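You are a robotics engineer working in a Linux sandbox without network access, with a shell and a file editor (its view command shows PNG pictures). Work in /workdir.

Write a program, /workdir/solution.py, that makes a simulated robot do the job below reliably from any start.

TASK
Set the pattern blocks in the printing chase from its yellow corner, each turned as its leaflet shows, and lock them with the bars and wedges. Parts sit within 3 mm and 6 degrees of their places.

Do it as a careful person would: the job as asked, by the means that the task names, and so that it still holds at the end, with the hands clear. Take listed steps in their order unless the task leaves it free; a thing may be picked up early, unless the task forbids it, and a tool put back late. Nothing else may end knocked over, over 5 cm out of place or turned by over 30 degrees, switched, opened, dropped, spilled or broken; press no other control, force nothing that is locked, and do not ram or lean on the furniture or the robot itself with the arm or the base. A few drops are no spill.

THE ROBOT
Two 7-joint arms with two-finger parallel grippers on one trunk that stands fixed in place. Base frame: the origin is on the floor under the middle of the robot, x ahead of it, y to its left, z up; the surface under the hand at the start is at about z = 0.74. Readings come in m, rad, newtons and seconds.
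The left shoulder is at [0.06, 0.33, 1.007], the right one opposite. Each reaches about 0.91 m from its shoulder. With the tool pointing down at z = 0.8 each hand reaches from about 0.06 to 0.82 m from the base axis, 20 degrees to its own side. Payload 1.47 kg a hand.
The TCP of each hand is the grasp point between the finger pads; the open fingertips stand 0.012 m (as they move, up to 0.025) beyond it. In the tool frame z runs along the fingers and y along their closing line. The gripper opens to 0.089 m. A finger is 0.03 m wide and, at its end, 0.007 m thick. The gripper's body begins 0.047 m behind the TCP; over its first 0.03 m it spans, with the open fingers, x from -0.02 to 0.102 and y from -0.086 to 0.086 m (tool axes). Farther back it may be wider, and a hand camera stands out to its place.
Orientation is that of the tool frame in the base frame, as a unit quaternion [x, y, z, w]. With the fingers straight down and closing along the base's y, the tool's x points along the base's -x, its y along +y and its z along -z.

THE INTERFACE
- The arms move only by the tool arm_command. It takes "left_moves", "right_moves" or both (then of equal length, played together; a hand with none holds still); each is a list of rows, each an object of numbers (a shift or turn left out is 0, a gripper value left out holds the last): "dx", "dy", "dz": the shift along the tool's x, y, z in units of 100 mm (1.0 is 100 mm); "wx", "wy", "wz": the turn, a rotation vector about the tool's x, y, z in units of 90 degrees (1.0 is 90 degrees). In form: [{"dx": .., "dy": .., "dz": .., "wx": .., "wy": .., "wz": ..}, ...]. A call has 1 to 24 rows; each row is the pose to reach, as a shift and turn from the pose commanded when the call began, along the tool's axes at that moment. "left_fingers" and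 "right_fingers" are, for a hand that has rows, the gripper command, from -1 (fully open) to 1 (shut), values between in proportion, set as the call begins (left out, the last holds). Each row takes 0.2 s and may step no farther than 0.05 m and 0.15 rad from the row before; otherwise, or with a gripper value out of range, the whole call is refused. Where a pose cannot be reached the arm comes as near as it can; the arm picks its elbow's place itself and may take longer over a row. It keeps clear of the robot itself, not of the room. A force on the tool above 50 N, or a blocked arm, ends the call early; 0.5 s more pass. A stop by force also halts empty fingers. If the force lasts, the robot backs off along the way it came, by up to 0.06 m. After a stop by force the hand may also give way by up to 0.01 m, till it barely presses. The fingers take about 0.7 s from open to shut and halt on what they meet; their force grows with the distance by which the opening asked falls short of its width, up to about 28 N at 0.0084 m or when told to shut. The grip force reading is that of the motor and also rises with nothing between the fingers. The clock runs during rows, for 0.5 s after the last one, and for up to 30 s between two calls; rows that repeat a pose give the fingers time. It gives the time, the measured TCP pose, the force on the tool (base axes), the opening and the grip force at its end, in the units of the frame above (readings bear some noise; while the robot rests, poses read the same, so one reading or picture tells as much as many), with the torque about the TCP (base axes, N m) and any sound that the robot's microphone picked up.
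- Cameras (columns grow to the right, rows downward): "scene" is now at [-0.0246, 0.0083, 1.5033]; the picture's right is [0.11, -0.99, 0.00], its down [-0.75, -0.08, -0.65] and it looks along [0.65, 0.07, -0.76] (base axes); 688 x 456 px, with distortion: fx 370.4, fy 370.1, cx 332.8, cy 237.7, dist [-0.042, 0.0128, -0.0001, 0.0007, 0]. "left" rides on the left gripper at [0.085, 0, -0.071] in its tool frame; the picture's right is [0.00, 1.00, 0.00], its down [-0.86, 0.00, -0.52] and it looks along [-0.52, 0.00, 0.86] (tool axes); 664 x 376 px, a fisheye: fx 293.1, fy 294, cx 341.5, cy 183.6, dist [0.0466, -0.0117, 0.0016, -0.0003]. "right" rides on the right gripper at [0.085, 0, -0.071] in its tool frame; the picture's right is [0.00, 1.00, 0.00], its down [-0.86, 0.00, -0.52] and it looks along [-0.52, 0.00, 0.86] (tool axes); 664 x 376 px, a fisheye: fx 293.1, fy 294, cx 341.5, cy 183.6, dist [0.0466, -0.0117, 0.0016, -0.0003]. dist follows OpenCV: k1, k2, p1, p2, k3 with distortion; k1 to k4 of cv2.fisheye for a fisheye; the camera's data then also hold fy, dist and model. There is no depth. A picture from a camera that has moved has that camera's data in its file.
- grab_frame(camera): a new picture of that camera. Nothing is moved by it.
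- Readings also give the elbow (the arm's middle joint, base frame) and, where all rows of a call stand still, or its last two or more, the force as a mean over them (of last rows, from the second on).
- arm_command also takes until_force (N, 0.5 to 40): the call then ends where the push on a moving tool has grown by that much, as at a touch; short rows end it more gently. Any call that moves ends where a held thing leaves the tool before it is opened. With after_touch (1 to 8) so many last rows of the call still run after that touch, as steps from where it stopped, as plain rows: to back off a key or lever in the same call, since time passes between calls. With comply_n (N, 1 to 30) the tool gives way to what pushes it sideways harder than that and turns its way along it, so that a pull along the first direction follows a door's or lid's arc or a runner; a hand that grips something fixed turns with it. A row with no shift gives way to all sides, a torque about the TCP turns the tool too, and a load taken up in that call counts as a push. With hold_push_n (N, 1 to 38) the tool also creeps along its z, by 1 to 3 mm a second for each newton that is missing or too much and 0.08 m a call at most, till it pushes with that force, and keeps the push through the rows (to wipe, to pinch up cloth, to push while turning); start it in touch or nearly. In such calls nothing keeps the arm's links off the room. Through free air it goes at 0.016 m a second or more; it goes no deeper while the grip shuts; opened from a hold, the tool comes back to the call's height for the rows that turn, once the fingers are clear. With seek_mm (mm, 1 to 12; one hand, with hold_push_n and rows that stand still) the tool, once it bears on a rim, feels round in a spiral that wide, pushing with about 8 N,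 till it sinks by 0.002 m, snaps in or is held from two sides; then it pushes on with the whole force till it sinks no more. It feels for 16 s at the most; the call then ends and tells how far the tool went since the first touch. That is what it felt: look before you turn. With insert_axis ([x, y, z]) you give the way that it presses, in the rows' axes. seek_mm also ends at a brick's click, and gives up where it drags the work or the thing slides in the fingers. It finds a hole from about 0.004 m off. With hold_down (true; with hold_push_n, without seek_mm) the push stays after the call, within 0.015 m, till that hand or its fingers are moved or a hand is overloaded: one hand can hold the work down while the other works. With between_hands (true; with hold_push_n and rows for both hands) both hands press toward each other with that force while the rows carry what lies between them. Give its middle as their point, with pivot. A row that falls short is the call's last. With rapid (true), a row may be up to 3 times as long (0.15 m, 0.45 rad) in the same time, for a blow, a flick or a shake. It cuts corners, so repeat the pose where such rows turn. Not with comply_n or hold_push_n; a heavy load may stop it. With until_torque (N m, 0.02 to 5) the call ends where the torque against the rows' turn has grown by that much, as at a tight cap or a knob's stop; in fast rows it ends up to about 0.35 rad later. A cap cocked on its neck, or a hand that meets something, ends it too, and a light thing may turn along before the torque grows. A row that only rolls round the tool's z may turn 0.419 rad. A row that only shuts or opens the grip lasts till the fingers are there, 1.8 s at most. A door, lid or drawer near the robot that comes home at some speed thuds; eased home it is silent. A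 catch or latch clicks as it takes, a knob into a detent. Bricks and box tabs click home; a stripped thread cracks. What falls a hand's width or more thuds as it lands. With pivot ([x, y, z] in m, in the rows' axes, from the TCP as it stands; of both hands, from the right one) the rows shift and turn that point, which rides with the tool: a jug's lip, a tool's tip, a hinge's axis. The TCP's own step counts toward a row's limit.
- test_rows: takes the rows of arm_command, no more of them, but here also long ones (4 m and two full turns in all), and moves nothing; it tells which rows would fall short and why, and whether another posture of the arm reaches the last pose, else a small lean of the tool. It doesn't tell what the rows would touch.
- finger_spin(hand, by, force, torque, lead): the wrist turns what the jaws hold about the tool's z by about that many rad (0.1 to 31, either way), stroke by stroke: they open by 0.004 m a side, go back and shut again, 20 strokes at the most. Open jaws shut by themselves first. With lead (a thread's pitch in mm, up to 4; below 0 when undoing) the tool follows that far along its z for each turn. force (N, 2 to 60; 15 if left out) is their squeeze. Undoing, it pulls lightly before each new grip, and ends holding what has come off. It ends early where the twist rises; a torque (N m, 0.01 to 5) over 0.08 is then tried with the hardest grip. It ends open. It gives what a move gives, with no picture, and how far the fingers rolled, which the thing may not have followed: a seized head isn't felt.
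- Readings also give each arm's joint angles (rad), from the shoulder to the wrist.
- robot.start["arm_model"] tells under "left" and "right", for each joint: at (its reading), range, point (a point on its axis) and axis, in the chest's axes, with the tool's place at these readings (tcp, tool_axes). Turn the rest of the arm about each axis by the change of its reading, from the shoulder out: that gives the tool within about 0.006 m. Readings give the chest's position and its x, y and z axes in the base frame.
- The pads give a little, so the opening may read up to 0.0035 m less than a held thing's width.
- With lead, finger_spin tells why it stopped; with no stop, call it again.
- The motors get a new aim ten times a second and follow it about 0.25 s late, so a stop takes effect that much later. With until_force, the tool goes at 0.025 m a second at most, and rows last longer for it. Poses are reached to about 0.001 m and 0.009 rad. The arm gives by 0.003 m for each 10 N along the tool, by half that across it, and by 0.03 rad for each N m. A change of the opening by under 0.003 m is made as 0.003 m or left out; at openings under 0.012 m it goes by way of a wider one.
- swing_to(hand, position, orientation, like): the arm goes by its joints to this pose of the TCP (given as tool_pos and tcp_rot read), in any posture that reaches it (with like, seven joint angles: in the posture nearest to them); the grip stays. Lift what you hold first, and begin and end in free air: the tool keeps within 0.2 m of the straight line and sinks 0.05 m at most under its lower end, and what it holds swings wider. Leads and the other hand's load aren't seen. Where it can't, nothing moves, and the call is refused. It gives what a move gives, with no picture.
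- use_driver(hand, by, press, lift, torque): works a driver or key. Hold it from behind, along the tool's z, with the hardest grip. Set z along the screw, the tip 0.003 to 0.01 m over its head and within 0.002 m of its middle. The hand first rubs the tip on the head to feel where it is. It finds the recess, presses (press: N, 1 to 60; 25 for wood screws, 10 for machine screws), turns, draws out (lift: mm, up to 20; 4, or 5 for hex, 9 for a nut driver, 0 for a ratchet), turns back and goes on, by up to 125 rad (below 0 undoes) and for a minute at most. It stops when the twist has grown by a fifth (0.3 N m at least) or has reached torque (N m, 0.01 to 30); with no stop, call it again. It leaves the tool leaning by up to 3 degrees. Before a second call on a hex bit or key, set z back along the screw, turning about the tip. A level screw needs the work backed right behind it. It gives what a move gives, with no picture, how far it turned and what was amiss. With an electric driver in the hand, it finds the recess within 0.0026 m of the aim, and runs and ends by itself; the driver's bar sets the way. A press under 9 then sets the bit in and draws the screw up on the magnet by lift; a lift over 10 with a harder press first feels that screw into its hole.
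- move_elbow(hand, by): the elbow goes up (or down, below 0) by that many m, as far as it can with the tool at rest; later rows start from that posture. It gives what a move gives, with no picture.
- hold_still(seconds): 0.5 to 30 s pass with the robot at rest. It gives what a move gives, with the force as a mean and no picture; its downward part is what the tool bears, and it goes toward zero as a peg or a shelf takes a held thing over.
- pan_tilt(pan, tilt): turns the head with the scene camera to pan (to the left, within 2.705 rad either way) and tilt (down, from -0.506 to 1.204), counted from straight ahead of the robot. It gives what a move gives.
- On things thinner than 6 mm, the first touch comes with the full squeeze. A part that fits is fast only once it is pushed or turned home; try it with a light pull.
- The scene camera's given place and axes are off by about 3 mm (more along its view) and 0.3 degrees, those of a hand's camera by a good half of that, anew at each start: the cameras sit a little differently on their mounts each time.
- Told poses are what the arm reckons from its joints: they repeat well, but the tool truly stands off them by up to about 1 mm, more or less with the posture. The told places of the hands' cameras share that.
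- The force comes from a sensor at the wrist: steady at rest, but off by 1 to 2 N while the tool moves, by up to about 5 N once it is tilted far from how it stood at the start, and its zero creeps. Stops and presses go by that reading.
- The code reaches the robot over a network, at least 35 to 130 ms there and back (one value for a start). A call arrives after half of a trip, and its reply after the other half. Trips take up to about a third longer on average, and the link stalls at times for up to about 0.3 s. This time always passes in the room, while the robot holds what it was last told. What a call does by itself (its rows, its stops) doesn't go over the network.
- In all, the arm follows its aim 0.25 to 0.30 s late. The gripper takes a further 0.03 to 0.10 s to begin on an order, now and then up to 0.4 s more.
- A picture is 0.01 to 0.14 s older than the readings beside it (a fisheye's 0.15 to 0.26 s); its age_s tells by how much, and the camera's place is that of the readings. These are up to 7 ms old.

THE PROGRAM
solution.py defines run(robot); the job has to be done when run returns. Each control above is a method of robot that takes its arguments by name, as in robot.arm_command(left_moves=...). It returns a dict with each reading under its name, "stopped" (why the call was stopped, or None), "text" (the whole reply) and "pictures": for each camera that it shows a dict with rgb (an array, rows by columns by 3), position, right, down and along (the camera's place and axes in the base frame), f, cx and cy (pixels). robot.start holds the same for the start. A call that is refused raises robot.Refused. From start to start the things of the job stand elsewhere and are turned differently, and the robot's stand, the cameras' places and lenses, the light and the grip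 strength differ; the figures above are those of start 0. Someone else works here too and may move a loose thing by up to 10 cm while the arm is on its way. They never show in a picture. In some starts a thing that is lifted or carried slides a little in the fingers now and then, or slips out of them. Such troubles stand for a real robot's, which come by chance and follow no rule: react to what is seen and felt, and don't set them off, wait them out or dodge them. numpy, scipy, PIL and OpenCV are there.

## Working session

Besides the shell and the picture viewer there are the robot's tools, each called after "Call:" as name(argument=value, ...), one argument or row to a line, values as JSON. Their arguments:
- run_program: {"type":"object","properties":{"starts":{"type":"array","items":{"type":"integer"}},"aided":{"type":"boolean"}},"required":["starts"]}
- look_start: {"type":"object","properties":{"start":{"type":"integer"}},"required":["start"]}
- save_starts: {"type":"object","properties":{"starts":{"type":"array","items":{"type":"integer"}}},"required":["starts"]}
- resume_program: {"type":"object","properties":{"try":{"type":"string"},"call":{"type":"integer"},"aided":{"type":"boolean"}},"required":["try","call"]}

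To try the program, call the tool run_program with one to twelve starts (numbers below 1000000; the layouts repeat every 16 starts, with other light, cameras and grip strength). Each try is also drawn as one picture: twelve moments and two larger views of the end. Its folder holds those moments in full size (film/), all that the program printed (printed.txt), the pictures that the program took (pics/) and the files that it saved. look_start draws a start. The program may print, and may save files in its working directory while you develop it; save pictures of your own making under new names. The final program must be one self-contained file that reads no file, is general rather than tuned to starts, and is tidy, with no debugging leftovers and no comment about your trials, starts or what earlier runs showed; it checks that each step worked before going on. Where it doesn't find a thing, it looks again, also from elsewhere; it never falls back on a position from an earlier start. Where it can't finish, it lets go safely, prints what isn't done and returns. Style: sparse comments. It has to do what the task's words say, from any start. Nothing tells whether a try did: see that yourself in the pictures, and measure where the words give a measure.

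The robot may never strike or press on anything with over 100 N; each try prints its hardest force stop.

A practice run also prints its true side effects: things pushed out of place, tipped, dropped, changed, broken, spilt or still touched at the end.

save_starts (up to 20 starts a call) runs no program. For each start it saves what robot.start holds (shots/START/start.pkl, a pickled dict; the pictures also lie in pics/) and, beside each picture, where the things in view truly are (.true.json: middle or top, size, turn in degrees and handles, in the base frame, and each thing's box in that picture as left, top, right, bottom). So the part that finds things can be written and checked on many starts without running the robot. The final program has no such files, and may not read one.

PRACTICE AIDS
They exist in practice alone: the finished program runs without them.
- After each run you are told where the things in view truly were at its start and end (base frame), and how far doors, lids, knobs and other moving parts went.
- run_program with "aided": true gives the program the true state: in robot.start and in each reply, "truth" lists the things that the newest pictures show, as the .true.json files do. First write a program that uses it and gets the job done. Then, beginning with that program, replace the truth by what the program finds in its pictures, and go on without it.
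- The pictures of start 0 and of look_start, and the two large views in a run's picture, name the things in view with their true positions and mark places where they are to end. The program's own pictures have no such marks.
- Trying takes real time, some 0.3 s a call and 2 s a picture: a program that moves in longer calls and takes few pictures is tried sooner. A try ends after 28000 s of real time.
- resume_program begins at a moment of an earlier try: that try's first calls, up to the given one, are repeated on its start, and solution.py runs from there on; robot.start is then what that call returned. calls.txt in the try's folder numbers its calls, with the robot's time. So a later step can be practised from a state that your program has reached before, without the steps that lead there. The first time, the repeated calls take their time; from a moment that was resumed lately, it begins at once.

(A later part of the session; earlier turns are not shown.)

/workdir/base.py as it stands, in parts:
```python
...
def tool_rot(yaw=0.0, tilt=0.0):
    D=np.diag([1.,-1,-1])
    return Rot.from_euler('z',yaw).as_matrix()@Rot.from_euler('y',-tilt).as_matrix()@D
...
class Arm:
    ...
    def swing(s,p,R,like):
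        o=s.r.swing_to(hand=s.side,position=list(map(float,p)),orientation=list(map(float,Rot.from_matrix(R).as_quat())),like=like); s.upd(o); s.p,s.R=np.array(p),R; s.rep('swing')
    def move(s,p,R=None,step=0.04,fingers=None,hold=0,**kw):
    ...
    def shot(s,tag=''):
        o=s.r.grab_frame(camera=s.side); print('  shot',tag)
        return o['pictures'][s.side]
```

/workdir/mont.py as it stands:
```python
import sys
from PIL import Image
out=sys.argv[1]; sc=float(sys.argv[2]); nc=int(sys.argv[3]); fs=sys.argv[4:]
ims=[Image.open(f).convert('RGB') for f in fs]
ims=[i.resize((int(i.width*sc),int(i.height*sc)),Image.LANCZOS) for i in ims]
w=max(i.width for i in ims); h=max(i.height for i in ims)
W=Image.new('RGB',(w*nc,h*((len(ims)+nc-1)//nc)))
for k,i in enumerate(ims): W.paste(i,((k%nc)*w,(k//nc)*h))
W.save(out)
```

```bash
cd /workdir/runs/005_start0; grep -v "shot" printed.txt | sed 's/err.*F \[/F [/' | cut -c1-130 | awk '/TOUCH/{print;n=NR} NR>37 && !/TOUCH/{print}'; ls pics/*.png | xargs -n1 basename | tr '\n' ' '
```

```text
TOUCH table 0.7398
TOUCH floor 0.7478
TOUCH wall 0.76
TOUCH trayfloor 0.7458
TOUCH rim 0.7559
TOUCH motif 0.774
TOUCH bar 0.7678
 left t 52.2 [0.6299 0.3841 0.8197] F [0.2, -0.2, 0.0] open 0.0403 0.0  []
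 left t 55.0 [0.6303 0.385  0.7848] F [0.1, 0.1, 0.2] open 0.0403 0.1  []
 left t 57.0 [0.6304 0.385  0.785 ] F [0.1, 0.0, 0.5] open 0.0241 28.2  []
 left t 58.6 [0.6304 0.385  0.7849] F [0.0, 0.1, 0.2] open 0.04 0.1  []
 left t 59.6 [0.6297 0.3848 0.8298] F [0.2, 0.1, -0.4] open 0.04 0.1  []
 left t 61.6 [0.5763 0.2012 0.8296] F [0.1, 0.2, -0.1] open 0.0501 0.0  []
 left t 64.0 [0.5772 0.201  0.7843] F [0.0, -0.1, -0.2] open 0.0501 0.0  []
 left t 66.0 [0.5771 0.201  0.7843] F [0.0, 0.1, 0.0] open 0.0361 28.2  []
 left t 67.6 [0.5771 0.201  0.7844] F [0.1, 0.0, 0.0] open 0.04 0.1  []
 left t 68.6 [0.5763 0.2014 0.8291] F [0.1, 0.0, 0.1] open 0.04 0.0  []
 left t 71.0 [0.711  0.4381 0.8306] F [-0.2, 0.4, -0.1] open 0.03 0.2  []
 left t 73.7 [0.7114 0.4383 0.7807] F [0.1, 0.5, 0.3] open 0.03 0.1  []
 left t 75.7 [0.7114 0.4382 0.7807] F [0.1, 0.3, 0.3] open 0.0171 28.4  []
 left t 76.6 [0.7112 0.4382 0.84  ] F [-0.2, 0.3, -1.6] open 0.0171 27.4  []
 left t 79.7 [0.4179 0.1012 0.8983] F [-0.3, 0.0, -0.9] open 0.0171 27.2  []
 right t 82.9 [ 0.4506 -0.1506  0.951 ] F [0.2, -0.1, 0.4] open 0.0888 0.1  []
 right t 84.2 [ 0.4208 -0.0203  0.87  ] F [0.0, 0.2, 0.2] open 0.0888 0.1  []
 left t 86.1 [0.4177 0.0998 0.9481] F [0.1, -0.3, -1.2] open 0.0171 27.4  []
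 right t 87.5 [0.4205 0.0394 0.8607] F [-0.5, 0.6, 0.6] open 0.0888 0.1  []
 left t 90.5 [0.4182 0.1007 0.9479] F [0.0, 0.2, -0.8] open 0.0171 28.0  []
 right t 92.0 [ 0.4194 -0.1003  0.9002] F [0.0, 0.3, 0.0] open 0.0888 0.0  []
 right t 95.5 [ 0.4504 -0.3008  0.9503] F [-0.5, 0.3, 0.5] open 0.0888 0.1  []
 left t 98.6 [0.4187 0.2506 0.8478] F [0.1, 0.3, -1.1] open 0.0168 27.8  []
 left t 99.6 [0.4191 0.2505 0.7837] F [0.5, 0.0, -1.6] open 0.0168 27.7  []
 left t 101.1 [0.4189 0.2505 0.7807] F [0.3, 0.5, -0.5] open 0.0168 27.9 stopped in row 5 (left hand): the force on the tool chang
 left t 102.8 [0.4188 0.2505 0.7807] F [0.2, 0.2, 0.1] open 0.0504 0.0  []
 left t 103.8 [0.4196 0.2505 0.8501] F [0.1, 0.4, 0.3] open 0.0504 0.2  []
 left t 104.9 [0.4249 0.2506 0.8203] F [0.2, 0.0, -0.1] open 0.0123 0.0  []
 left t 105.7 [0.4252 0.2503 0.7961] F [0.3, -0.2, 0.2] open 0.0123 0.1  []
 left t 108.1 [0.4251 0.2505 0.789 ] F [0.1, 0.1, 0.5] open 0.0123 0.0 stopped in row 10 (left hand): the force on the tool change
TOUCH wedge 0.7636000000000001
 left t 108.9 [0.4246 0.2499 0.8197] F [0.3, 0.0, 0.1] open 0.0123 0.0  []
 left t 112.3 [0.4248 0.25   0.8198] F [0.4, 0.0, -0.1] open 0.0599 0.1  []
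 left t 114.6 [0.4246 0.2498 0.7782] F [0.3, 0.0, 0.2] open 0.0599 0.0  []
 left t 116.8 [0.4247 0.2498 0.7782] F [0.0, 0.2, 0.3] open 0.04 27.8  []
 left t 118.4 [0.4247 0.2498 0.7782] F [0.2, 0.0, 0.2] open 0.0605 0.0  []
 left t 119.4 [0.425  0.25   0.8308] F [0.4, 0.0, -0.1] open 0.0605 0.0  []
 left t 122.4 [ 0.6202 -0.      0.8304] F [0.2, 0.0, 0.0] open 0.0 20.9  []
 left t 123.3 [ 0.6202 -0.0693  0.8303] F [0.2, 0.0, 0.4] open 0.0 20.9  []
 left t 124.3 [ 0.6203 -0.0696  0.7779] F [0.5, 0.1, 0.1] open 0.0 20.3  []
 left t 127.6 [ 0.6202 -0.0796  0.7776] F [0.1, 0.5, 0.4] open 0.0 20.5 stopped in row 13 (left hand): the force on the tool chang
 left t 128.7 [ 0.6202 -0.0797  0.7776] F [-0.8, 2.4, 0.6] open 0.0 20.2  []
 left t 129.9 [ 0.6202 -0.0797  0.7776] F [-0.8, 2.5, 0.9] open 0.0 20.6  []
 left t 131.1 [ 0.6202 -0.0798  0.7776] F [-1.8, 4.3, 1.5] open 0.0 21.0  []
 left t 132.5 [ 0.6202 -0.0799  0.7776] F [-3.2, 6.1, 2.3] open 0.0 20.0  []
 left t 133.7 [ 0.6202 -0.0799  0.7776] F [-3.5, 6.3, 2.2] open 0.0 20.4  []
 left t 134.6 [ 0.6202 -0.0731  0.7778] F [0.0, 0.2, -0.1] open 0.0 20.2  []
 left t 135.7 [ 0.6198 -0.0734  0.8373] F [0.3, 0.0, 0.3] open 0.0 20.5  []
157.58808946609497
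000_left.png 000_right.png 000_scene.png 043_left.png 050_left.png 052_left.png 060_left.png 065_right.png 068_right.png 071_right.png 081_left.png 091_left.png 
```

```bash
cd /workdir; P=runs/005_start0/pics; python3 mont.py v/a.png 1.3 2 $P/050_left.png $P/060_left.png $P/065_right.png $P/068_right.png $P/071_right.png $P/091_left.png
```

```text
(no output)
```

View /workdir/v/a.png

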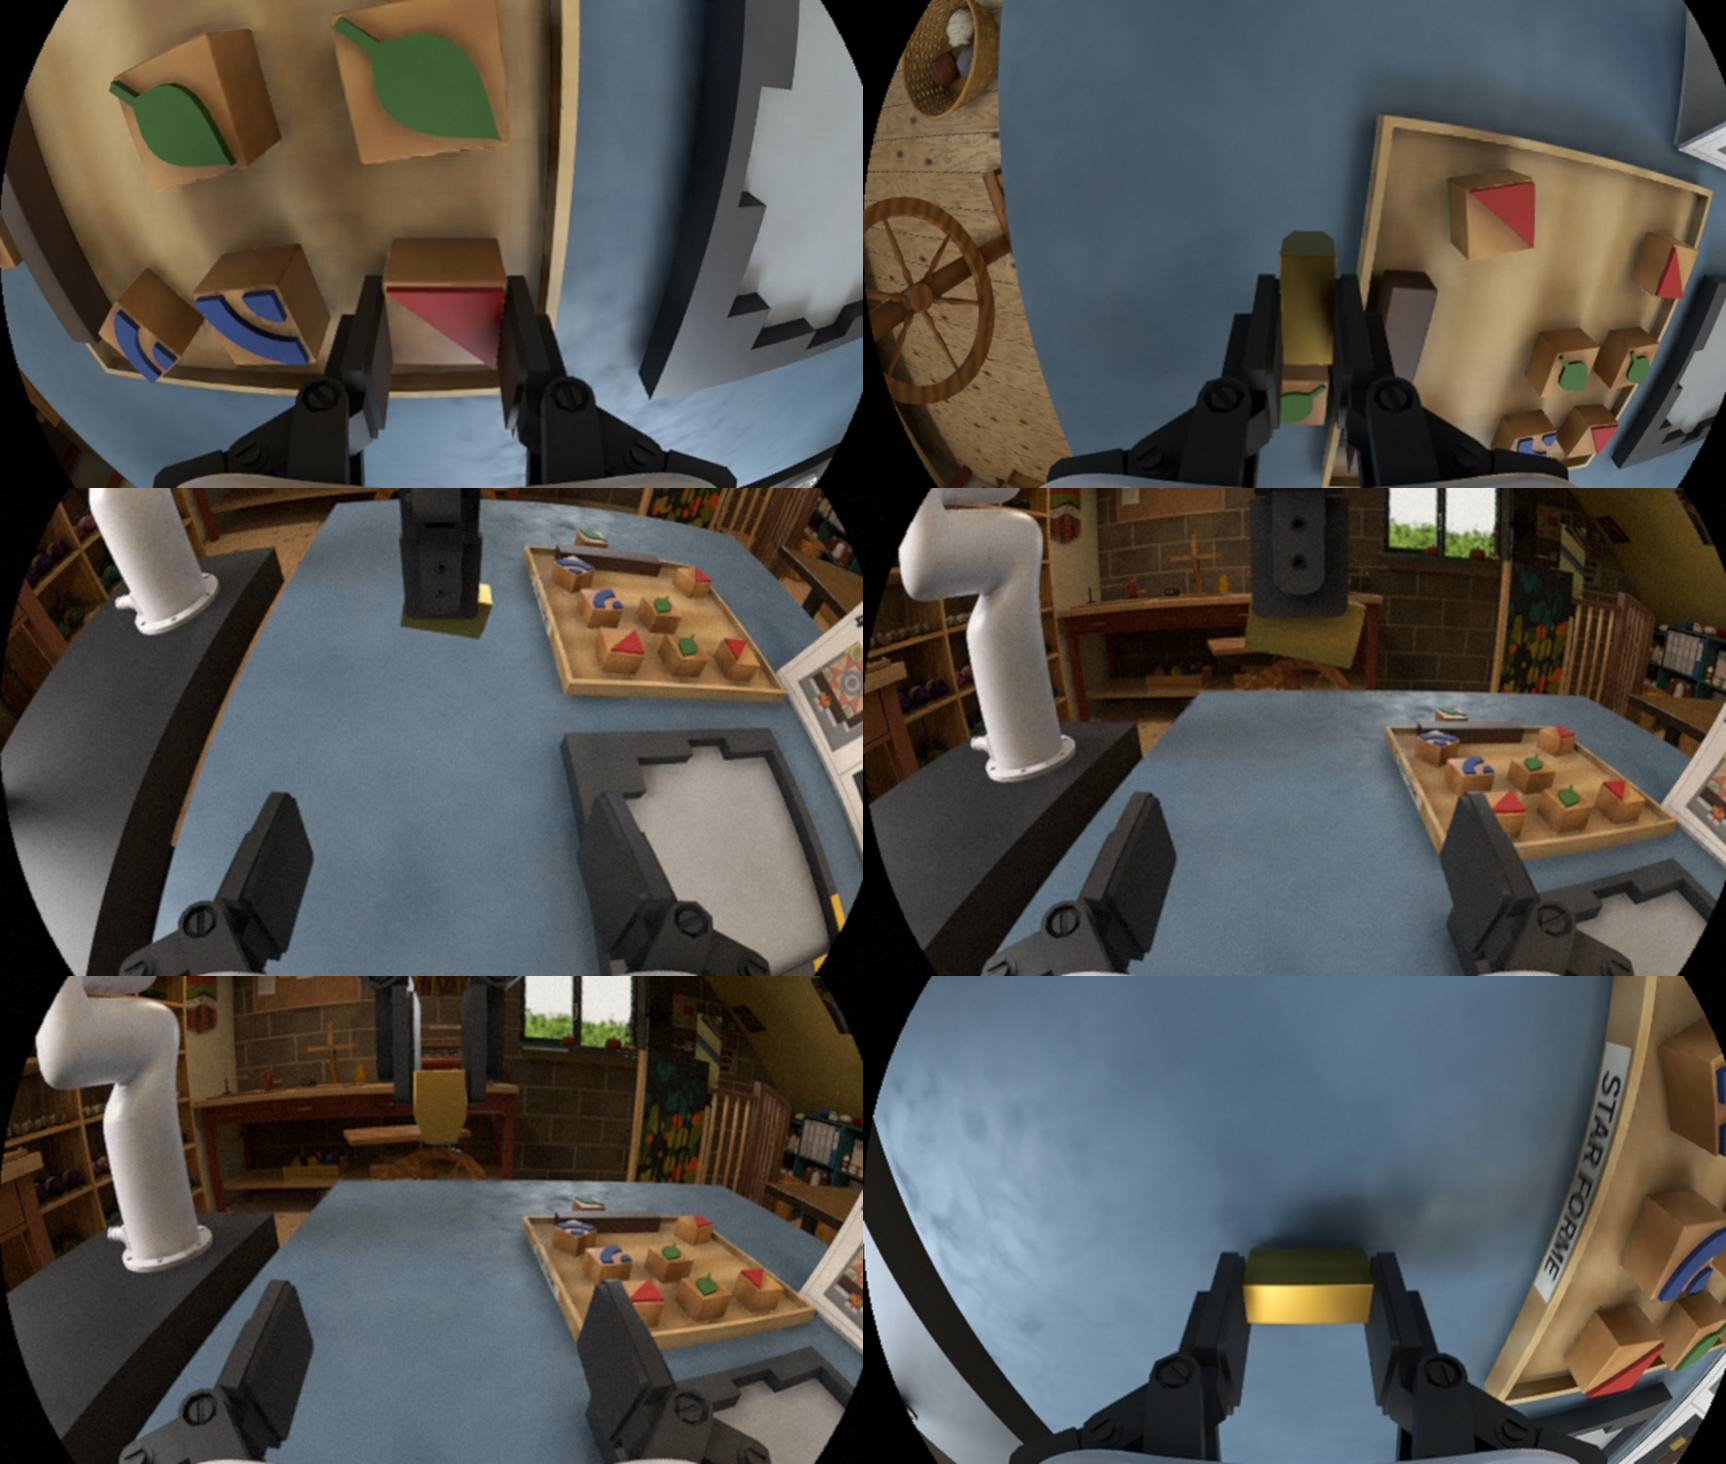

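```bash
cd /workdir; python3 - <<E
from PIL import Image, ImageEnhance
import numpy as np
P='runs/005_start0/pics/'
W=Image.new('RGB',(1700,800))
a=Image.open(P+'071_right.png').crop((300,50,380,145)).resize((640,760),Image.BICUBIC); 
b=Image.open(P+'068_right.png').crop((280,60,400,150)).resize((1020,765),Image.BICUBIC)
g=lambda i:Image.fromarray((255*np.clip(np.array(i)/150.,0,1)**0.7).astype(np.uint8))
W.paste(g(a),(0,0)); W.paste(g(b),(660,0)); W.save('v/a.png')
E
```

```text
(no output)
```

View /workdir/v/a.png

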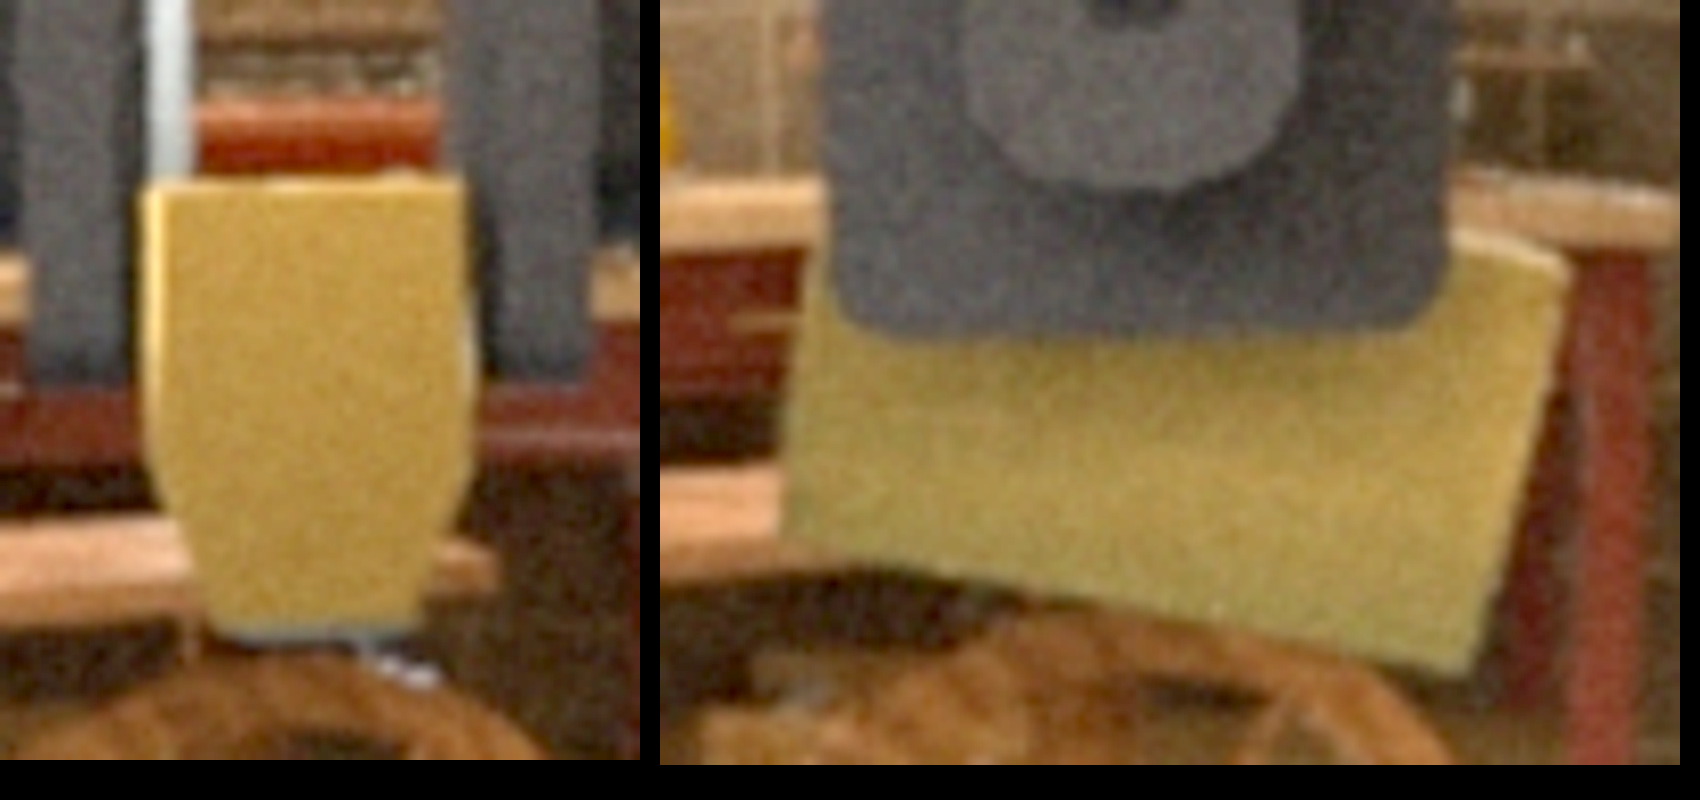

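```bash
cd /workdir; cat > ex4.py <<'E'
def run(robot):
    import builtins
    t0=time.time()
    Arm.rep=lambda s,tag='':None
    L=Arm(robot,'left'); Rr=Arm(robot,'right')
    Rr.swing([0.45,-0.42,0.98],tool_rot(0,0.35),[0,0.1,0,1.8,0,1.0,0])
    L.swing([0.45,0.42,0.98],tool_rot(0,0.35),[0,0.1,0,1.8,0,1.0,0])
    robot.grab_frame(camera='scene')
    for A,s in ((L,1),(Rr,-1)):
        for p,yaw,t in [([0.63,0.32*s+0.02,0.96],0,0.5),([0.63,0.04,0.93],0,0.5),([0.62,0.04,0.83],0,0.35),([0.70,0.27*s+0.02,0.84],0,0.35),([0.62,0.36*s+0.03,0.84],0.0,0.35)]:
            A.move(p,tool_rot(yaw,t),step=0.05,hold=1); A.shot()
        A.move([0.5,0.42*s,0.92])
    print(A.o['time'],time.time()-t0)
E
cat base.py ex4.py > solution.py
```

```text
(no output)
```

Call:
run_program(
  starts=[1,2,3,4,5,6,7,8],
  aided=true,
)

```text
start 1: the program ran to its end; ended at 30 s after 25 calls; force stops 0; side effects: none; picture: runs/006_start1/film.png
truly, at the start (base frame, m): printing chase middle [0.604, 0.065, 0.75], turned 166.0 degrees; leaf block middle [0.652, 0.25, 0.76], turned -176.0 degrees; point block middle [0.646, -0.182, 0.76], turned 3.0 degrees; point block middle [0.579, -0.196, 0.76], turned 3.0 degrees; leaf block middle [0.652, 0.316, 0.76], turned -175.0 degrees; point block middle [0.652, -0.13, 0.76], turned 176.0 degrees; ring block middle [0.652, 0.382, 0.76], turned 176.0 degrees; ring block middle [0.579, 0.316, 0.76], turned 95.0 degrees; point block middle [0.579, -0.262, 0.76], turned -176.0 degrees; point block middle [0.725, 0.25, 0.76], turned -92.0 degrees; ring block middle [0.725, -0.13, 0.76], turned -90.0 degrees; ring block middle [0.652, -0.262, 0.76], turned 178.0 degrees; point block middle [0.725, 0.316, 0.76],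 turned 91.0 degrees; leaf block middle [0.591, 0.487, 0.754], turned 71.0 degrees; point block middle [0.579, 0.25, 0.76], turned 86.0 degrees; point block middle [0.742, -0.212, 0.76], turned 111.0 degrees
truly, at the end (base frame, m): printing chase middle [0.604, 0.065, 0.75], turned 166.0 degrees; leaf block middle [0.652, 0.25, 0.76], turned -176.0 degrees; point block middle [0.646, -0.182, 0.76], turned 3.0 degrees; point block middle [0.579, -0.196, 0.76], turned 3.0 degrees; leaf block middle [0.652, 0.316, 0.76], turned -175.0 degrees; point block middle [0.652, -0.13, 0.76], turned 176.0 degrees; ring block middle [0.652, 0.382, 0.76], turned 176.0 degrees; ring block middle [0.579, 0.316, 0.76], turned 95.0 degrees; point block middle [0.579, -0.262, 0.76], turned -176.0 degrees; point block middle [0.725, 0.25, 0.76], turned -92.0 degrees; ring block middle [0.725, -0.13, 0.76], turned -90.0 degrees; ring block middle [0.652, -0.262, 0.76], turned 178.0 degrees; point block middle [0.725, 0.316, 0.76], turned 91.0 degrees; leaf block middle [0.591, 0.487, 0.754], turned 71.0 degrees; point block middle [0.579, 0.25, 0.76], turned 86.0 degrees; point block middle [0.742, -0.212, 0.76], turned 111.0 degrees
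  shot 
  shot 
  shot 
  shot 
  shot 
  shot 
  shot 
  shot 
  shot 
  shot 
29.5 53.408369064331055

start 2: the program ran to its end; ended at 31 s after 25 calls; force stops 0; side effects: none; picture: runs/006_start2/film.png
truly, at the start (base frame, m): printing chase middle [0.66, 0.051, 0.75], turned -178.0 degrees; leaf block middle [0.652, 0.25, 0.76], turned -176.0 degrees; point block middle [0.652, -0.196, 0.76], turned -89.0 degrees; point block middle [0.579, -0.196, 0.76], turned 3.0 degrees; leaf block middle [0.652, 0.316, 0.76], turned -175.0 degrees; point block middle [0.652, -0.13, 0.76], turned 176.0 degrees; ring block middle [0.675, 0.375, 0.76], turned -152.0 degrees; ring block middle [0.579, 0.316, 0.76], turned 95.0 degrees; point block middle [0.579, -0.262, 0.76], turned -176.0 degrees; point block middle [0.725, 0.25, 0.76], turned -92.0 degrees; ring block middle [0.725, -0.13, 0.76], turned -90.0 degrees; ring block middle [0.652, -0.262, 0.76], turned 178.0 degrees; point block middle [0.738, 0.334, 0.76], turned -105.0 degrees; leaf block middle [0.691, 0.486, 0.754], turned 104.0 degrees; point block middle [0.579, 0.25, 0.76], turned 86.0 degrees; point block middle [0.748, -0.215, 0.76], turned -178.0 degrees
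truly, at the end (base frame, m): printing chase middle [0.66, 0.051, 0.75], turned -178.0 degrees; leaf block middle [0.652, 0.25, 0.76], turned -176.0 degrees; point block middle [0.652, -0.196, 0.76], turned -89.0 degrees; point block middle [0.579, -0.196, 0.76], turned 3.0 degrees; leaf block middle [0.652, 0.316, 0.76], turned -175.0 degrees; point block middle [0.652, -0.13, 0.76], turned 176.0 degrees; ring block middle [0.675, 0.375, 0.76], turned -152.0 degrees; ring block middle [0.579, 0.316, 0.76], turned 95.0 degrees; point block middle [0.579, -0.262, 0.76], turned -176.0 degrees; point block middle [0.725, 0.25, 0.76], turned -92.0 degrees; ring block middle [0.725, -0.13, 0.76], turned -90.0 degrees; ring block middle [0.652, -0.262, 0.76], turned 178.0 degrees; point block middle [0.738, 0.334, 0.76], turned -105.0 degrees; leaf block middle [0.691, 0.486, 0.754], turned 104.0 degrees; point block middle [0.579, 0.25, 0.76], turned 86.0 degrees; point block middle [0.748, -0.215, 0.76], turned -178.0 degrees
  shot 
  shot 
  shot 
  shot 
  shot 
  shot 
  shot 
  shot 
  shot 
  shot 
31.1 49.83719348907471

start 3: the program ran to its end; ended at 31 s after 25 calls; force stops 0; side effects: none; picture: runs/006_start3/film.png
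truly, at the start (base frame, m): printing chase middle [0.705, 0.021, 0.75], turned -92.0 degrees; leaf block middle [0.702, 0.2, 0.76], turned -176.0 degrees; point block middle [0.702, -0.246, 0.76], turned -89.0 degrees; point block middle [0.629, -0.246, 0.76], turned 3.0 degrees; leaf block middle [0.656, 0.436, 0.754], turned -174.0 degrees; point block middle [0.702, -0.18, 0.76], turned 176.0 degrees; ring block middle [0.754, 0.332, 0.76], turned -169.0 degrees; ring block middle [0.629, 0.266, 0.76], turned 95.0 degrees; point block middle [0.629, -0.312, 0.76], turned -176.0 degrees; point block middle [0.775, 0.2, 0.76], turned -92.0 degrees; ring block middle [0.775, -0.18, 0.76], turned -90.0 degrees; ring block middle [0.702, -0.312, 0.76], turned 178.0 degrees; point block middle [0.775, 0.266, 0.76], turned 91.0 degrees; leaf block middle [0.629, 0.332, 0.76], turned -2.0 degrees; point block middle [0.629, 0.2, 0.76], turned 86.0 degrees; point block middle [0.775, -0.246, 0.76], turned 87.0 degrees
truly, at the end (base frame, m): printing chase middle [0.705, 0.021, 0.75], turned -92.0 degrees; leaf block middle [0.702, 0.2, 0.76], turned -176.0 degrees; point block middle [0.702, -0.246, 0.76], turned -89.0 degrees; point block middle [0.629, -0.246, 0.76], turned 3.0 degrees; leaf block middle [0.656, 0.436, 0.754], turned -174.0 degrees; point block middle [0.702, -0.18, 0.76], turned 176.0 degrees; ring block middle [0.754, 0.332, 0.76], turned -169.0 degrees; ring block middle [0.629, 0.266, 0.76], turned 95.0 degrees; point block middle [0.629, -0.312, 0.76], turned -176.0 degrees; point block middle [0.775, 0.2, 0.76], turned -92.0 degrees; ring block middle [0.775, -0.18, 0.76], turned -90.0 degrees; ring block middle [0.702, -0.312, 0.76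], turned 178.0 degrees; point block middle [0.775, 0.266, 0.76], turned 91.0 degrees; leaf block middle [0.629, 0.332, 0.76], turned -2.0 degrees; point block middle [0.629, 0.2, 0.76], turned 86.0 degrees; point block middle [0.775, -0.246, 0.76], turned 87.0 degrees
  shot 
  shot 
  shot 
  shot 
  shot 
  shot 
  shot 
  shot 
  shot 
  shot 
31.0 52.51966071128845

start 4: the program ran to its end; ended at 31 s after 25 calls; force stops 0; side effects: none; picture: runs/006_start4/film.png
truly, at the start (base frame, m): printing chase middle [0.603, -0.038, 0.75], turned 167.0 degrees; leaf block middle [0.652, 0.15, 0.76], turned -176.0 degrees; point block middle [0.645, -0.316, 0.76], turned -92.0 degrees; point block middle [0.572, -0.312, 0.76], turned 0.0 degrees; leaf block middle [0.652, 0.216, 0.76], turned -175.0 degrees; point block middle [0.648, -0.25, 0.76], turned 173.0 degrees; ring block middle [0.652, 0.282, 0.76], turned 176.0 degrees; ring block middle [0.579, 0.216, 0.76], turned 95.0 degrees; point block middle [0.569, -0.378, 0.76], turned -179.0 degrees; point block middle [0.725, 0.15, 0.76], turned -92.0 degrees; ring block middle [0.721, -0.254, 0.76], turned -93.0 degrees; ring block middle [0.641, -0.382, 0.76], turned 175.0 degrees; point block middle [0.725, 0.216, 0.76], turned 91.0 degrees; leaf block middle [0.579, 0.282, 0.76], turned -2.0 degrees; point block middle [0.579, 0.15, 0.76], turned 86.0 degrees; point block middle [0.717, -0.32, 0.76], turned 84.0 degrees
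truly, at the end (base frame, m): printing chase middle [0.603, -0.038, 0.75], turned 167.0 degrees; leaf block middle [0.652, 0.15, 0.76], turned -176.0 degrees; point block middle [0.645, -0.316, 0.76], turned -92.0 degrees; point block middle [0.572, -0.312, 0.76], turned 0.0 degrees; leaf block middle [0.652, 0.216, 0.76], turned -175.0 degrees; point block middle [0.648, -0.25, 0.76], turned 173.0 degrees; ring block middle [0.652, 0.282, 0.76], turned 176.0 degrees; ring block middle [0.579, 0.216, 0.76], turned 95.0 degrees; point block middle [0.569, -0.378, 0.76], turned -179.0 degrees; point block middle [0.725, 0.15, 0.76], turned -92.0 degrees; ring block middle [0.721, -0.254, 0.76], turned -93.0 degrees; ring block middle [0.641, -0.382, 0.76], turned 175.0 degrees; point block middle [0.725, 0.216, 0.76], turned 91.0 degrees; leaf block middle [0.579, 0.282, 0.76], turned -2.0 degrees; point block middle [0.579, 0.15, 0.76], turned 86.0 degrees; point block middle [0.717, -0.32, 0.76], turned 84.0 degrees
  shot 
  shot 
  shot 
  shot 
  shot 
  shot 
  shot 
  shot 
  shot 
  shot 
30.7 55.86305570602417

start 5: the program ran to its end; ended at 30 s after 25 calls; force stops 0; side effects: none; picture: runs/006_start5/film.png
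truly, at the start (base frame, m): printing chase middle [0.622, 0.056, 0.75], turned -89.0 degrees; leaf block middle [0.65, 0.49, 0.754], turned -149.0 degrees; point block middle [0.718, -0.268, 0.76], turned -177.0 degrees; point block middle [0.626, -0.187, 0.76], turned 136.0 degrees; leaf block middle [0.643, 0.271, 0.76], turned 45.0 degrees; point block middle [0.652, -0.13, 0.76], turned 176.0 degrees; ring block middle [0.646, 0.386, 0.76], turned 177.0 degrees; ring block middle [0.575, 0.318, 0.76], turned 96.0 degrees; point block middle [0.566, -0.228, 0.76], turned 7.0 degrees; point block middle [0.721, 0.255, 0.76], turned -91.0 degrees; ring block middle [0.725, -0.13, 0.76], turned -90.0 degrees; ring block middle [0.652, -0.262, 0.76], turned 178.0 degrees; point block middle [0.72, 0.321, 0.76], turned 93.0 degrees; leaf block middle [0.573, 0.384, 0.76], turned -1.0 degrees; point block middle [0.576, 0.252, 0.76], turned 87.0 degrees; point block middle [0.725, -0.196, 0.76], turned 87.0 degrees
truly, at the end (base frame, m): printing chase middle [0.622, 0.056, 0.75], turned -89.0 degrees; leaf block middle [0.65, 0.49, 0.754], turned -149.0 degrees; point block middle [0.718, -0.268, 0.76], turned -177.0 degrees; point block middle [0.626, -0.187, 0.76], turned 136.0 degrees; leaf block middle [0.643, 0.271, 0.76], turned 45.0 degrees; point block middle [0.652, -0.13, 0.76], turned 176.0 degrees; ring block middle [0.646, 0.386, 0.76], turned 177.0 degrees; ring block middle [0.575, 0.318, 0.76], turned 96.0 degrees; point block middle [0.566, -0.228, 0.76], turned 7.0 degrees; point block middle [0.721, 0.255, 0.76], turned -91.0 degrees; ring block middle [0.725, -0.13, 0.76], turned -90.0 degrees; ring block middle [0.652, -0.262, 0.76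], turned 178.0 degrees; point block middle [0.72, 0.321, 0.76], turned 93.0 degrees; leaf block middle [0.573, 0.384, 0.76], turned -1.0 degrees; point block middle [0.576, 0.252, 0.76], turned 87.0 degrees; point block middle [0.725, -0.196, 0.76], turned 87.0 degrees
  shot 
  shot 
  shot 
  shot 
  shot 
  shot 
  shot 
  shot 
  shot 
  shot 
29.6 53.158637046813965

start 6: the program ran to its end; ended at 31 s after 25 calls; force stops 0; side effects: none; picture: runs/006_start6/film.png
truly, at the start (base frame, m): printing chase middle [0.677, 0.012, 0.75], turned -77.0 degrees; leaf block middle [0.702, 0.2, 0.76], turned -176.0 degrees; point block middle [0.706, -0.233, 0.76], turned -78.0 degrees; point block middle [0.629, -0.246, 0.76], turned 3.0 degrees; leaf block middle [0.702, 0.266, 0.76], turned -175.0 degrees; point block middle [0.702, -0.18, 0.76], turned 176.0 degrees; ring block middle [0.693, 0.364, 0.76], turned 141.0 degrees; ring block middle [0.629, 0.266, 0.76], turned 95.0 degrees; point block middle [0.629, -0.312, 0.76], turned -176.0 degrees; point block middle [0.794, 0.202, 0.76], turned 180.0 degrees; ring block middle [0.775, -0.18, 0.76], turned -90.0 degrees; ring block middle [0.702, -0.312, 0.76], turned 178.0 degrees; point block middle [0.775, 0.266, 0.76], turned 91.0 degrees; leaf block middle [0.62, 0.371, 0.76], turned -82.0 degrees; point block middle [0.629, 0.2, 0.76], turned 86.0 degrees; point block middle [0.775, -0.246, 0.76], turned 87.0 degrees
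truly, at the end (base frame, m): printing chase middle [0.677, 0.012, 0.75], turned -77.0 degrees; leaf block middle [0.702, 0.2, 0.76], turned -176.0 degrees; point block middle [0.706, -0.233, 0.76], turned -78.0 degrees; point block middle [0.629, -0.246, 0.76], turned 3.0 degrees; leaf block middle [0.702, 0.266, 0.76], turned -175.0 degrees; point block middle [0.702, -0.18, 0.76], turned 176.0 degrees; ring block middle [0.693, 0.364, 0.76], turned 141.0 degrees; ring block middle [0.629, 0.266, 0.76], turned 95.0 degrees; point block middle [0.629, -0.312, 0.76], turned -176.0 degrees; point block middle [0.794, 0.202, 0.76], turned 180.0 degrees; ring block middle [0.775, -0.18, 0.76], turned -90.0 degrees; ring block middle [0.702, -0.312, 0.76], turned 178.0 degrees; point block middle [0.775, 0.266, 0.76], turned 91.0 degrees; leaf block middle [0.62, 0.371, 0.76], turned -82.0 degrees; point block middle [0.629, 0.2, 0.76], turned 86.0 degrees; point block middle [0.775, -0.246, 0.76], turned 87.0 degrees
  shot 
  shot 
  shot 
  shot 
  shot 
  shot 
  shot 
  shot 
  shot 
  shot 
30.6 47.56990051269531

start 7: the program ran to its end; ended at 30 s after 25 calls; force stops 0; side effects: none; picture: runs/006_start7/film.png
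truly, at the start (base frame, m): printing chase middle [0.646, -0.031, 0.75], turned -93.0 degrees; leaf block middle [0.646, 0.154, 0.76], turned -175.0 degrees; point block middle [0.649, -0.307, 0.76], turned -90.0 degrees; point block middle [0.577, -0.306, 0.76], turned 2.0 degrees; leaf block middle [0.742, 0.388, 0.754], turned -81.0 degrees; point block middle [0.651, -0.242, 0.76], turned 175.0 degrees; ring block middle [0.643, 0.286, 0.76], turned 177.0 degrees; ring block middle [0.588, 0.205, 0.76], turned 83.0 degrees; point block middle [0.575, -0.372, 0.76], turned -177.0 degrees; point block middle [0.719, 0.156, 0.76], turned -91.0 degrees; ring block middle [0.723, -0.243, 0.76], turned -91.0 degrees; ring block middle [0.648, -0.373, 0.76], turned 177.0 degrees; point block middle [0.718, 0.256, 0.76], turned -82.0 degrees; leaf block middle [0.57, 0.283, 0.76], turned 0.0 degrees; point block middle [0.574, 0.152, 0.76], turned 87.0 degrees; point block middle [0.722, -0.309, 0.76], turned 86.0 degrees
truly, at the end (base frame, m): printing chase middle [0.646, -0.031, 0.75], turned -93.0 degrees; leaf block middle [0.646, 0.154, 0.76], turned -175.0 degrees; point block middle [0.649, -0.307, 0.76], turned -90.0 degrees; point block middle [0.577, -0.306, 0.76], turned 2.0 degrees; leaf block middle [0.742, 0.388, 0.754], turned -81.0 degrees; point block middle [0.651, -0.242, 0.76], turned 175.0 degrees; ring block middle [0.643, 0.286, 0.76], turned 177.0 degrees; ring block middle [0.588, 0.205, 0.76], turned 83.0 degrees; point block middle [0.575, -0.372, 0.76], turned -177.0 degrees; point block middle [0.719, 0.156, 0.76], turned -91.0 degrees; ring block middle [0.723, -0.243, 0.76], turned -91.0 degrees; ring block middle [0.648,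 -0.373, 0.76], turned 177.0 degrees; point block middle [0.718, 0.256, 0.76], turned -82.0 degrees; leaf block middle [0.57, 0.283, 0.76], turned 0.0 degrees; point block middle [0.574, 0.152, 0.76], turned 87.0 degrees; point block middle [0.722, -0.309, 0.76], turned 86.0 degrees
  shot 
  shot 
  shot 
  shot 
  shot 
  shot 
  shot 
  shot 
  shot 
  shot 
29.9 48.977166414260864

start 8: the program ran to its end; ended at 29 s after 25 calls; force stops 0; side effects: none; picture: runs/006_start8/film.png
truly, at the start (base frame, m): printing chase middle [0.643, 0.061, 0.75], turned 175.0 degrees; leaf block middle [0.652, 0.25, 0.76], turned -176.0 degrees; point block middle [0.631, -0.191, 0.76], turned 93.0 degrees; point block middle [0.579, -0.196, 0.76], turned 3.0 degrees; leaf block middle [0.646, 0.306, 0.76], turned -2.0 degrees; point block middle [0.652, -0.13, 0.76], turned 176.0 degrees; ring block middle [0.652, 0.382, 0.76], turned 176.0 degrees; ring block middle [0.579, 0.316, 0.76], turned 95.0 degrees; point block middle [0.579, -0.262, 0.76], turned -176.0 degrees; point block middle [0.725, 0.25, 0.76], turned -92.0 degrees; ring block middle [0.725, -0.13, 0.76], turned -90.0 degrees; ring block middle [0.652, -0.262, 0.76], turned 178.0 degrees; point block middle [0.725, 0.316, 0.76], turned 91.0 degrees; leaf block middle [0.579, 0.382, 0.76], turned -2.0 degrees; point block middle [0.579, 0.25, 0.76], turned 86.0 degrees; point block middle [0.718, -0.185, 0.76], turned 75.0 degrees
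truly, at the end (base frame, m): printing chase middle [0.643, 0.061, 0.75], turned 175.0 degrees; leaf block middle [0.652, 0.25, 0.76], turned -176.0 degrees; point block middle [0.631, -0.191, 0.76], turned 93.0 degrees; point block middle [0.579, -0.196, 0.76], turned 3.0 degrees; leaf block middle [0.646, 0.306, 0.76], turned -2.0 degrees; point block middle [0.652, -0.13, 0.76], turned 176.0 degrees; ring block middle [0.652, 0.382, 0.76], turned 176.0 degrees; ring block middle [0.579, 0.316, 0.76], turned 95.0 degrees; point block middle [0.579, -0.262, 0.76], turned -176.0 degrees; point block middle [0.725, 0.25, 0.76], turned -92.0 degrees; ring block middle [0.725, -0.13, 0.76], turned -90.0 degrees; ring block middle [0.652, -0.262, 0.76], turned 178.0 degrees; point block middle [0.725, 0.316, 0.76], turned 91.0 degrees; leaf block middle [0.579, 0.382, 0.76], turned -2.0 degrees; point block middle [0.579, 0.25, 0.76], turned 86.0 degrees; point block middle [0.718, -0.185, 0.76], turned 75.0 degrees
  shot 
  shot 
  shot 
  shot 
  shot 
  shot 
  shot 
  shot 
  shot 
  shot 
29.0 48.90137243270874
```

```bash
cd /workdir/runs; ls; tail -qn1 0{06,07,08,09,10,11,12,13}*/printed.txt; ls 006*/pics
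```

```text
002_start3
003_start0
004_start0
005_start0
006_start1
006_start2
006_start3
006_start4
006_start5
006_start6
006_start7
006_start8
29.5 53.408369064331055
31.1 49.83719348907471
31.0 52.51966071128845
30.7 55.86305570602417
29.6 53.158637046813965
30.6 47.56990051269531
29.9 48.977166414260864
29.0 48.90137243270874
006_start1/pics:
000_left.json
000_left.png
000_right.json
000_right.png
000_scene.json
000_scene.png
004_scene.json
004_scene.png
006_left.json
006_left.png
008_left.json
008_left.png
011_left.json
011_left.png
013_left.json
013_left.png
015_left.json
015_left.png
019_right.json
019_right.png
021_right.json
021_right.png
024_right.json
024_right.png
026_right.json
026_right.png
028_right.json
028_right.png

006_start2/pics:
000_left.json
000_left.png
000_right.json
000_right.png
000_scene.json
000_scene.png
004_scene.json
004_scene.png
006_left.json
006_left.png
008_left.json
008_left.png
011_left.json
011_left.png
013_left.json
013_left.png
015_left.json
015_left.png
019_right.json
019_right.png
021_right.json
021_right.png
024_right.json
024_right.png
026_right.json
026_right.png
028_right.json
028_right.png

006_start3/pics:
000_left.json
000_left.png
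000_right.json
000_right.png
000_scene.json
000_scene.png
004_scene.json
004_scene.png
006_left.json
006_left.png
008_left.json
008_left.png
011_left.json
011_left.png
013_left.json
013_left.png
015_left.json
015_left.png
019_right.json
019_right.png
021_right.json
021_right.png
024_right.json
024_right.png
026_right.json
026_right.png
028_right.json
028_right.png

006_start4/pics:
000_left.json
000_left.png
000_right.json
000_right.png
000_scene.json
000_scene.png
004_scene.json
004_scene.png
006_left.json
006_left.png
008_left.json
008_left.png
011_left.json
011_left.png
013_left.json
013_left.png
015_left.json
015_left.png
019_right.json
019_right.png
021_right.json
021_right.png
024_right.json
024_right.png
026_right.json
026_right.png
028_right.json
028_right.png

006_start5/pics:
000_left.json
000_left.png
000_right.json
000_right.png
000_scene.json
000_scene.png
004_scene.json
004_scene.png
006_left.json
006_left.png
008_left.json
008_left.png
011_left.json
011_left.png
013_left.json
013_left.png
015_left.json
015_left.png
019_right.json
019_right.png
021_right.json
021_right.png
024_right.json
024_right.png
026_right.json
026_right.png
028_right.json
028_right.png

006_start6/pics:
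000_left.json
000_left.png
000_right.json
000_right.png
000_scene.json
000_scene.png
004_scene.json
004_scene.png
006_left.json
006_left.png
008_left.json
008_left.png
011_left.json
011_left.png
013_left.json
013_left.png
015_left.json
015_left.png
019_right.json
019_right.png
021_right.json
021_right.png
024_right.json
024_right.png
026_right.json
026_right.png
028_right.json
028_right.png

006_start7/pics:
000_left.json
000_left.png
000_right.json
000_right.png
000_scene.json
000_scene.png
004_scene.json
004_scene.png
006_left.json
006_left.png
008_left.json
008_left.png
011_left.json
011_left.png
013_left.json
013_left.png
015_left.json
015_left.png
019_right.json
019_right.png
021_right.json
021_right.png
024_right.json
024_right.png
026_right.json
026_right.png
028_right.json
028_right.png

006_start8/pics:
000_left.json
000_left.png
000_right.json
000_right.png
000_scene.json
000_scene.png
004_scene.json
004_scene.png
006_left.json
006_left.png
008_left.json
008_left.png
011_left.json
011_left.png
013_left.json
013_left.png
015_left.json
015_left.png
019_right.json
019_right.png
021_right.json
021_right.png
024_right.json
024_right.png
026_right.json
026_right.png
028_right.json
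028_right.pngtail: cannot open '007*/printed.txt' for reading: No such file or directory
tail: cannot open '008*/printed.txt' for reading: No such file or directory
tail: cannot open '009*/printed.txt' for reading: No such file or directory
tail: cannot open '010*/printed.txt' for reading: No such file or directory
tail: cannot open '011*/printed.txt' for reading: No such file or directory
tail: cannot open '012*/printed.txt' for reading: No such file or directory
tail: cannot open '013*/printed.txt' for reading: No such file or directory
```

```bash
cd /workdir; python3 mont.py v/a.png 0.7 4 $(for i in 1 2 3 4 5 6 7 8; do ls runs/006_start$i/pics/*_left.png | sed -n '2p;5p';  ls runs/006_start$i/pics/*_right.png | sed -n '2p;5p'; done)
```

```text
(no output)
```

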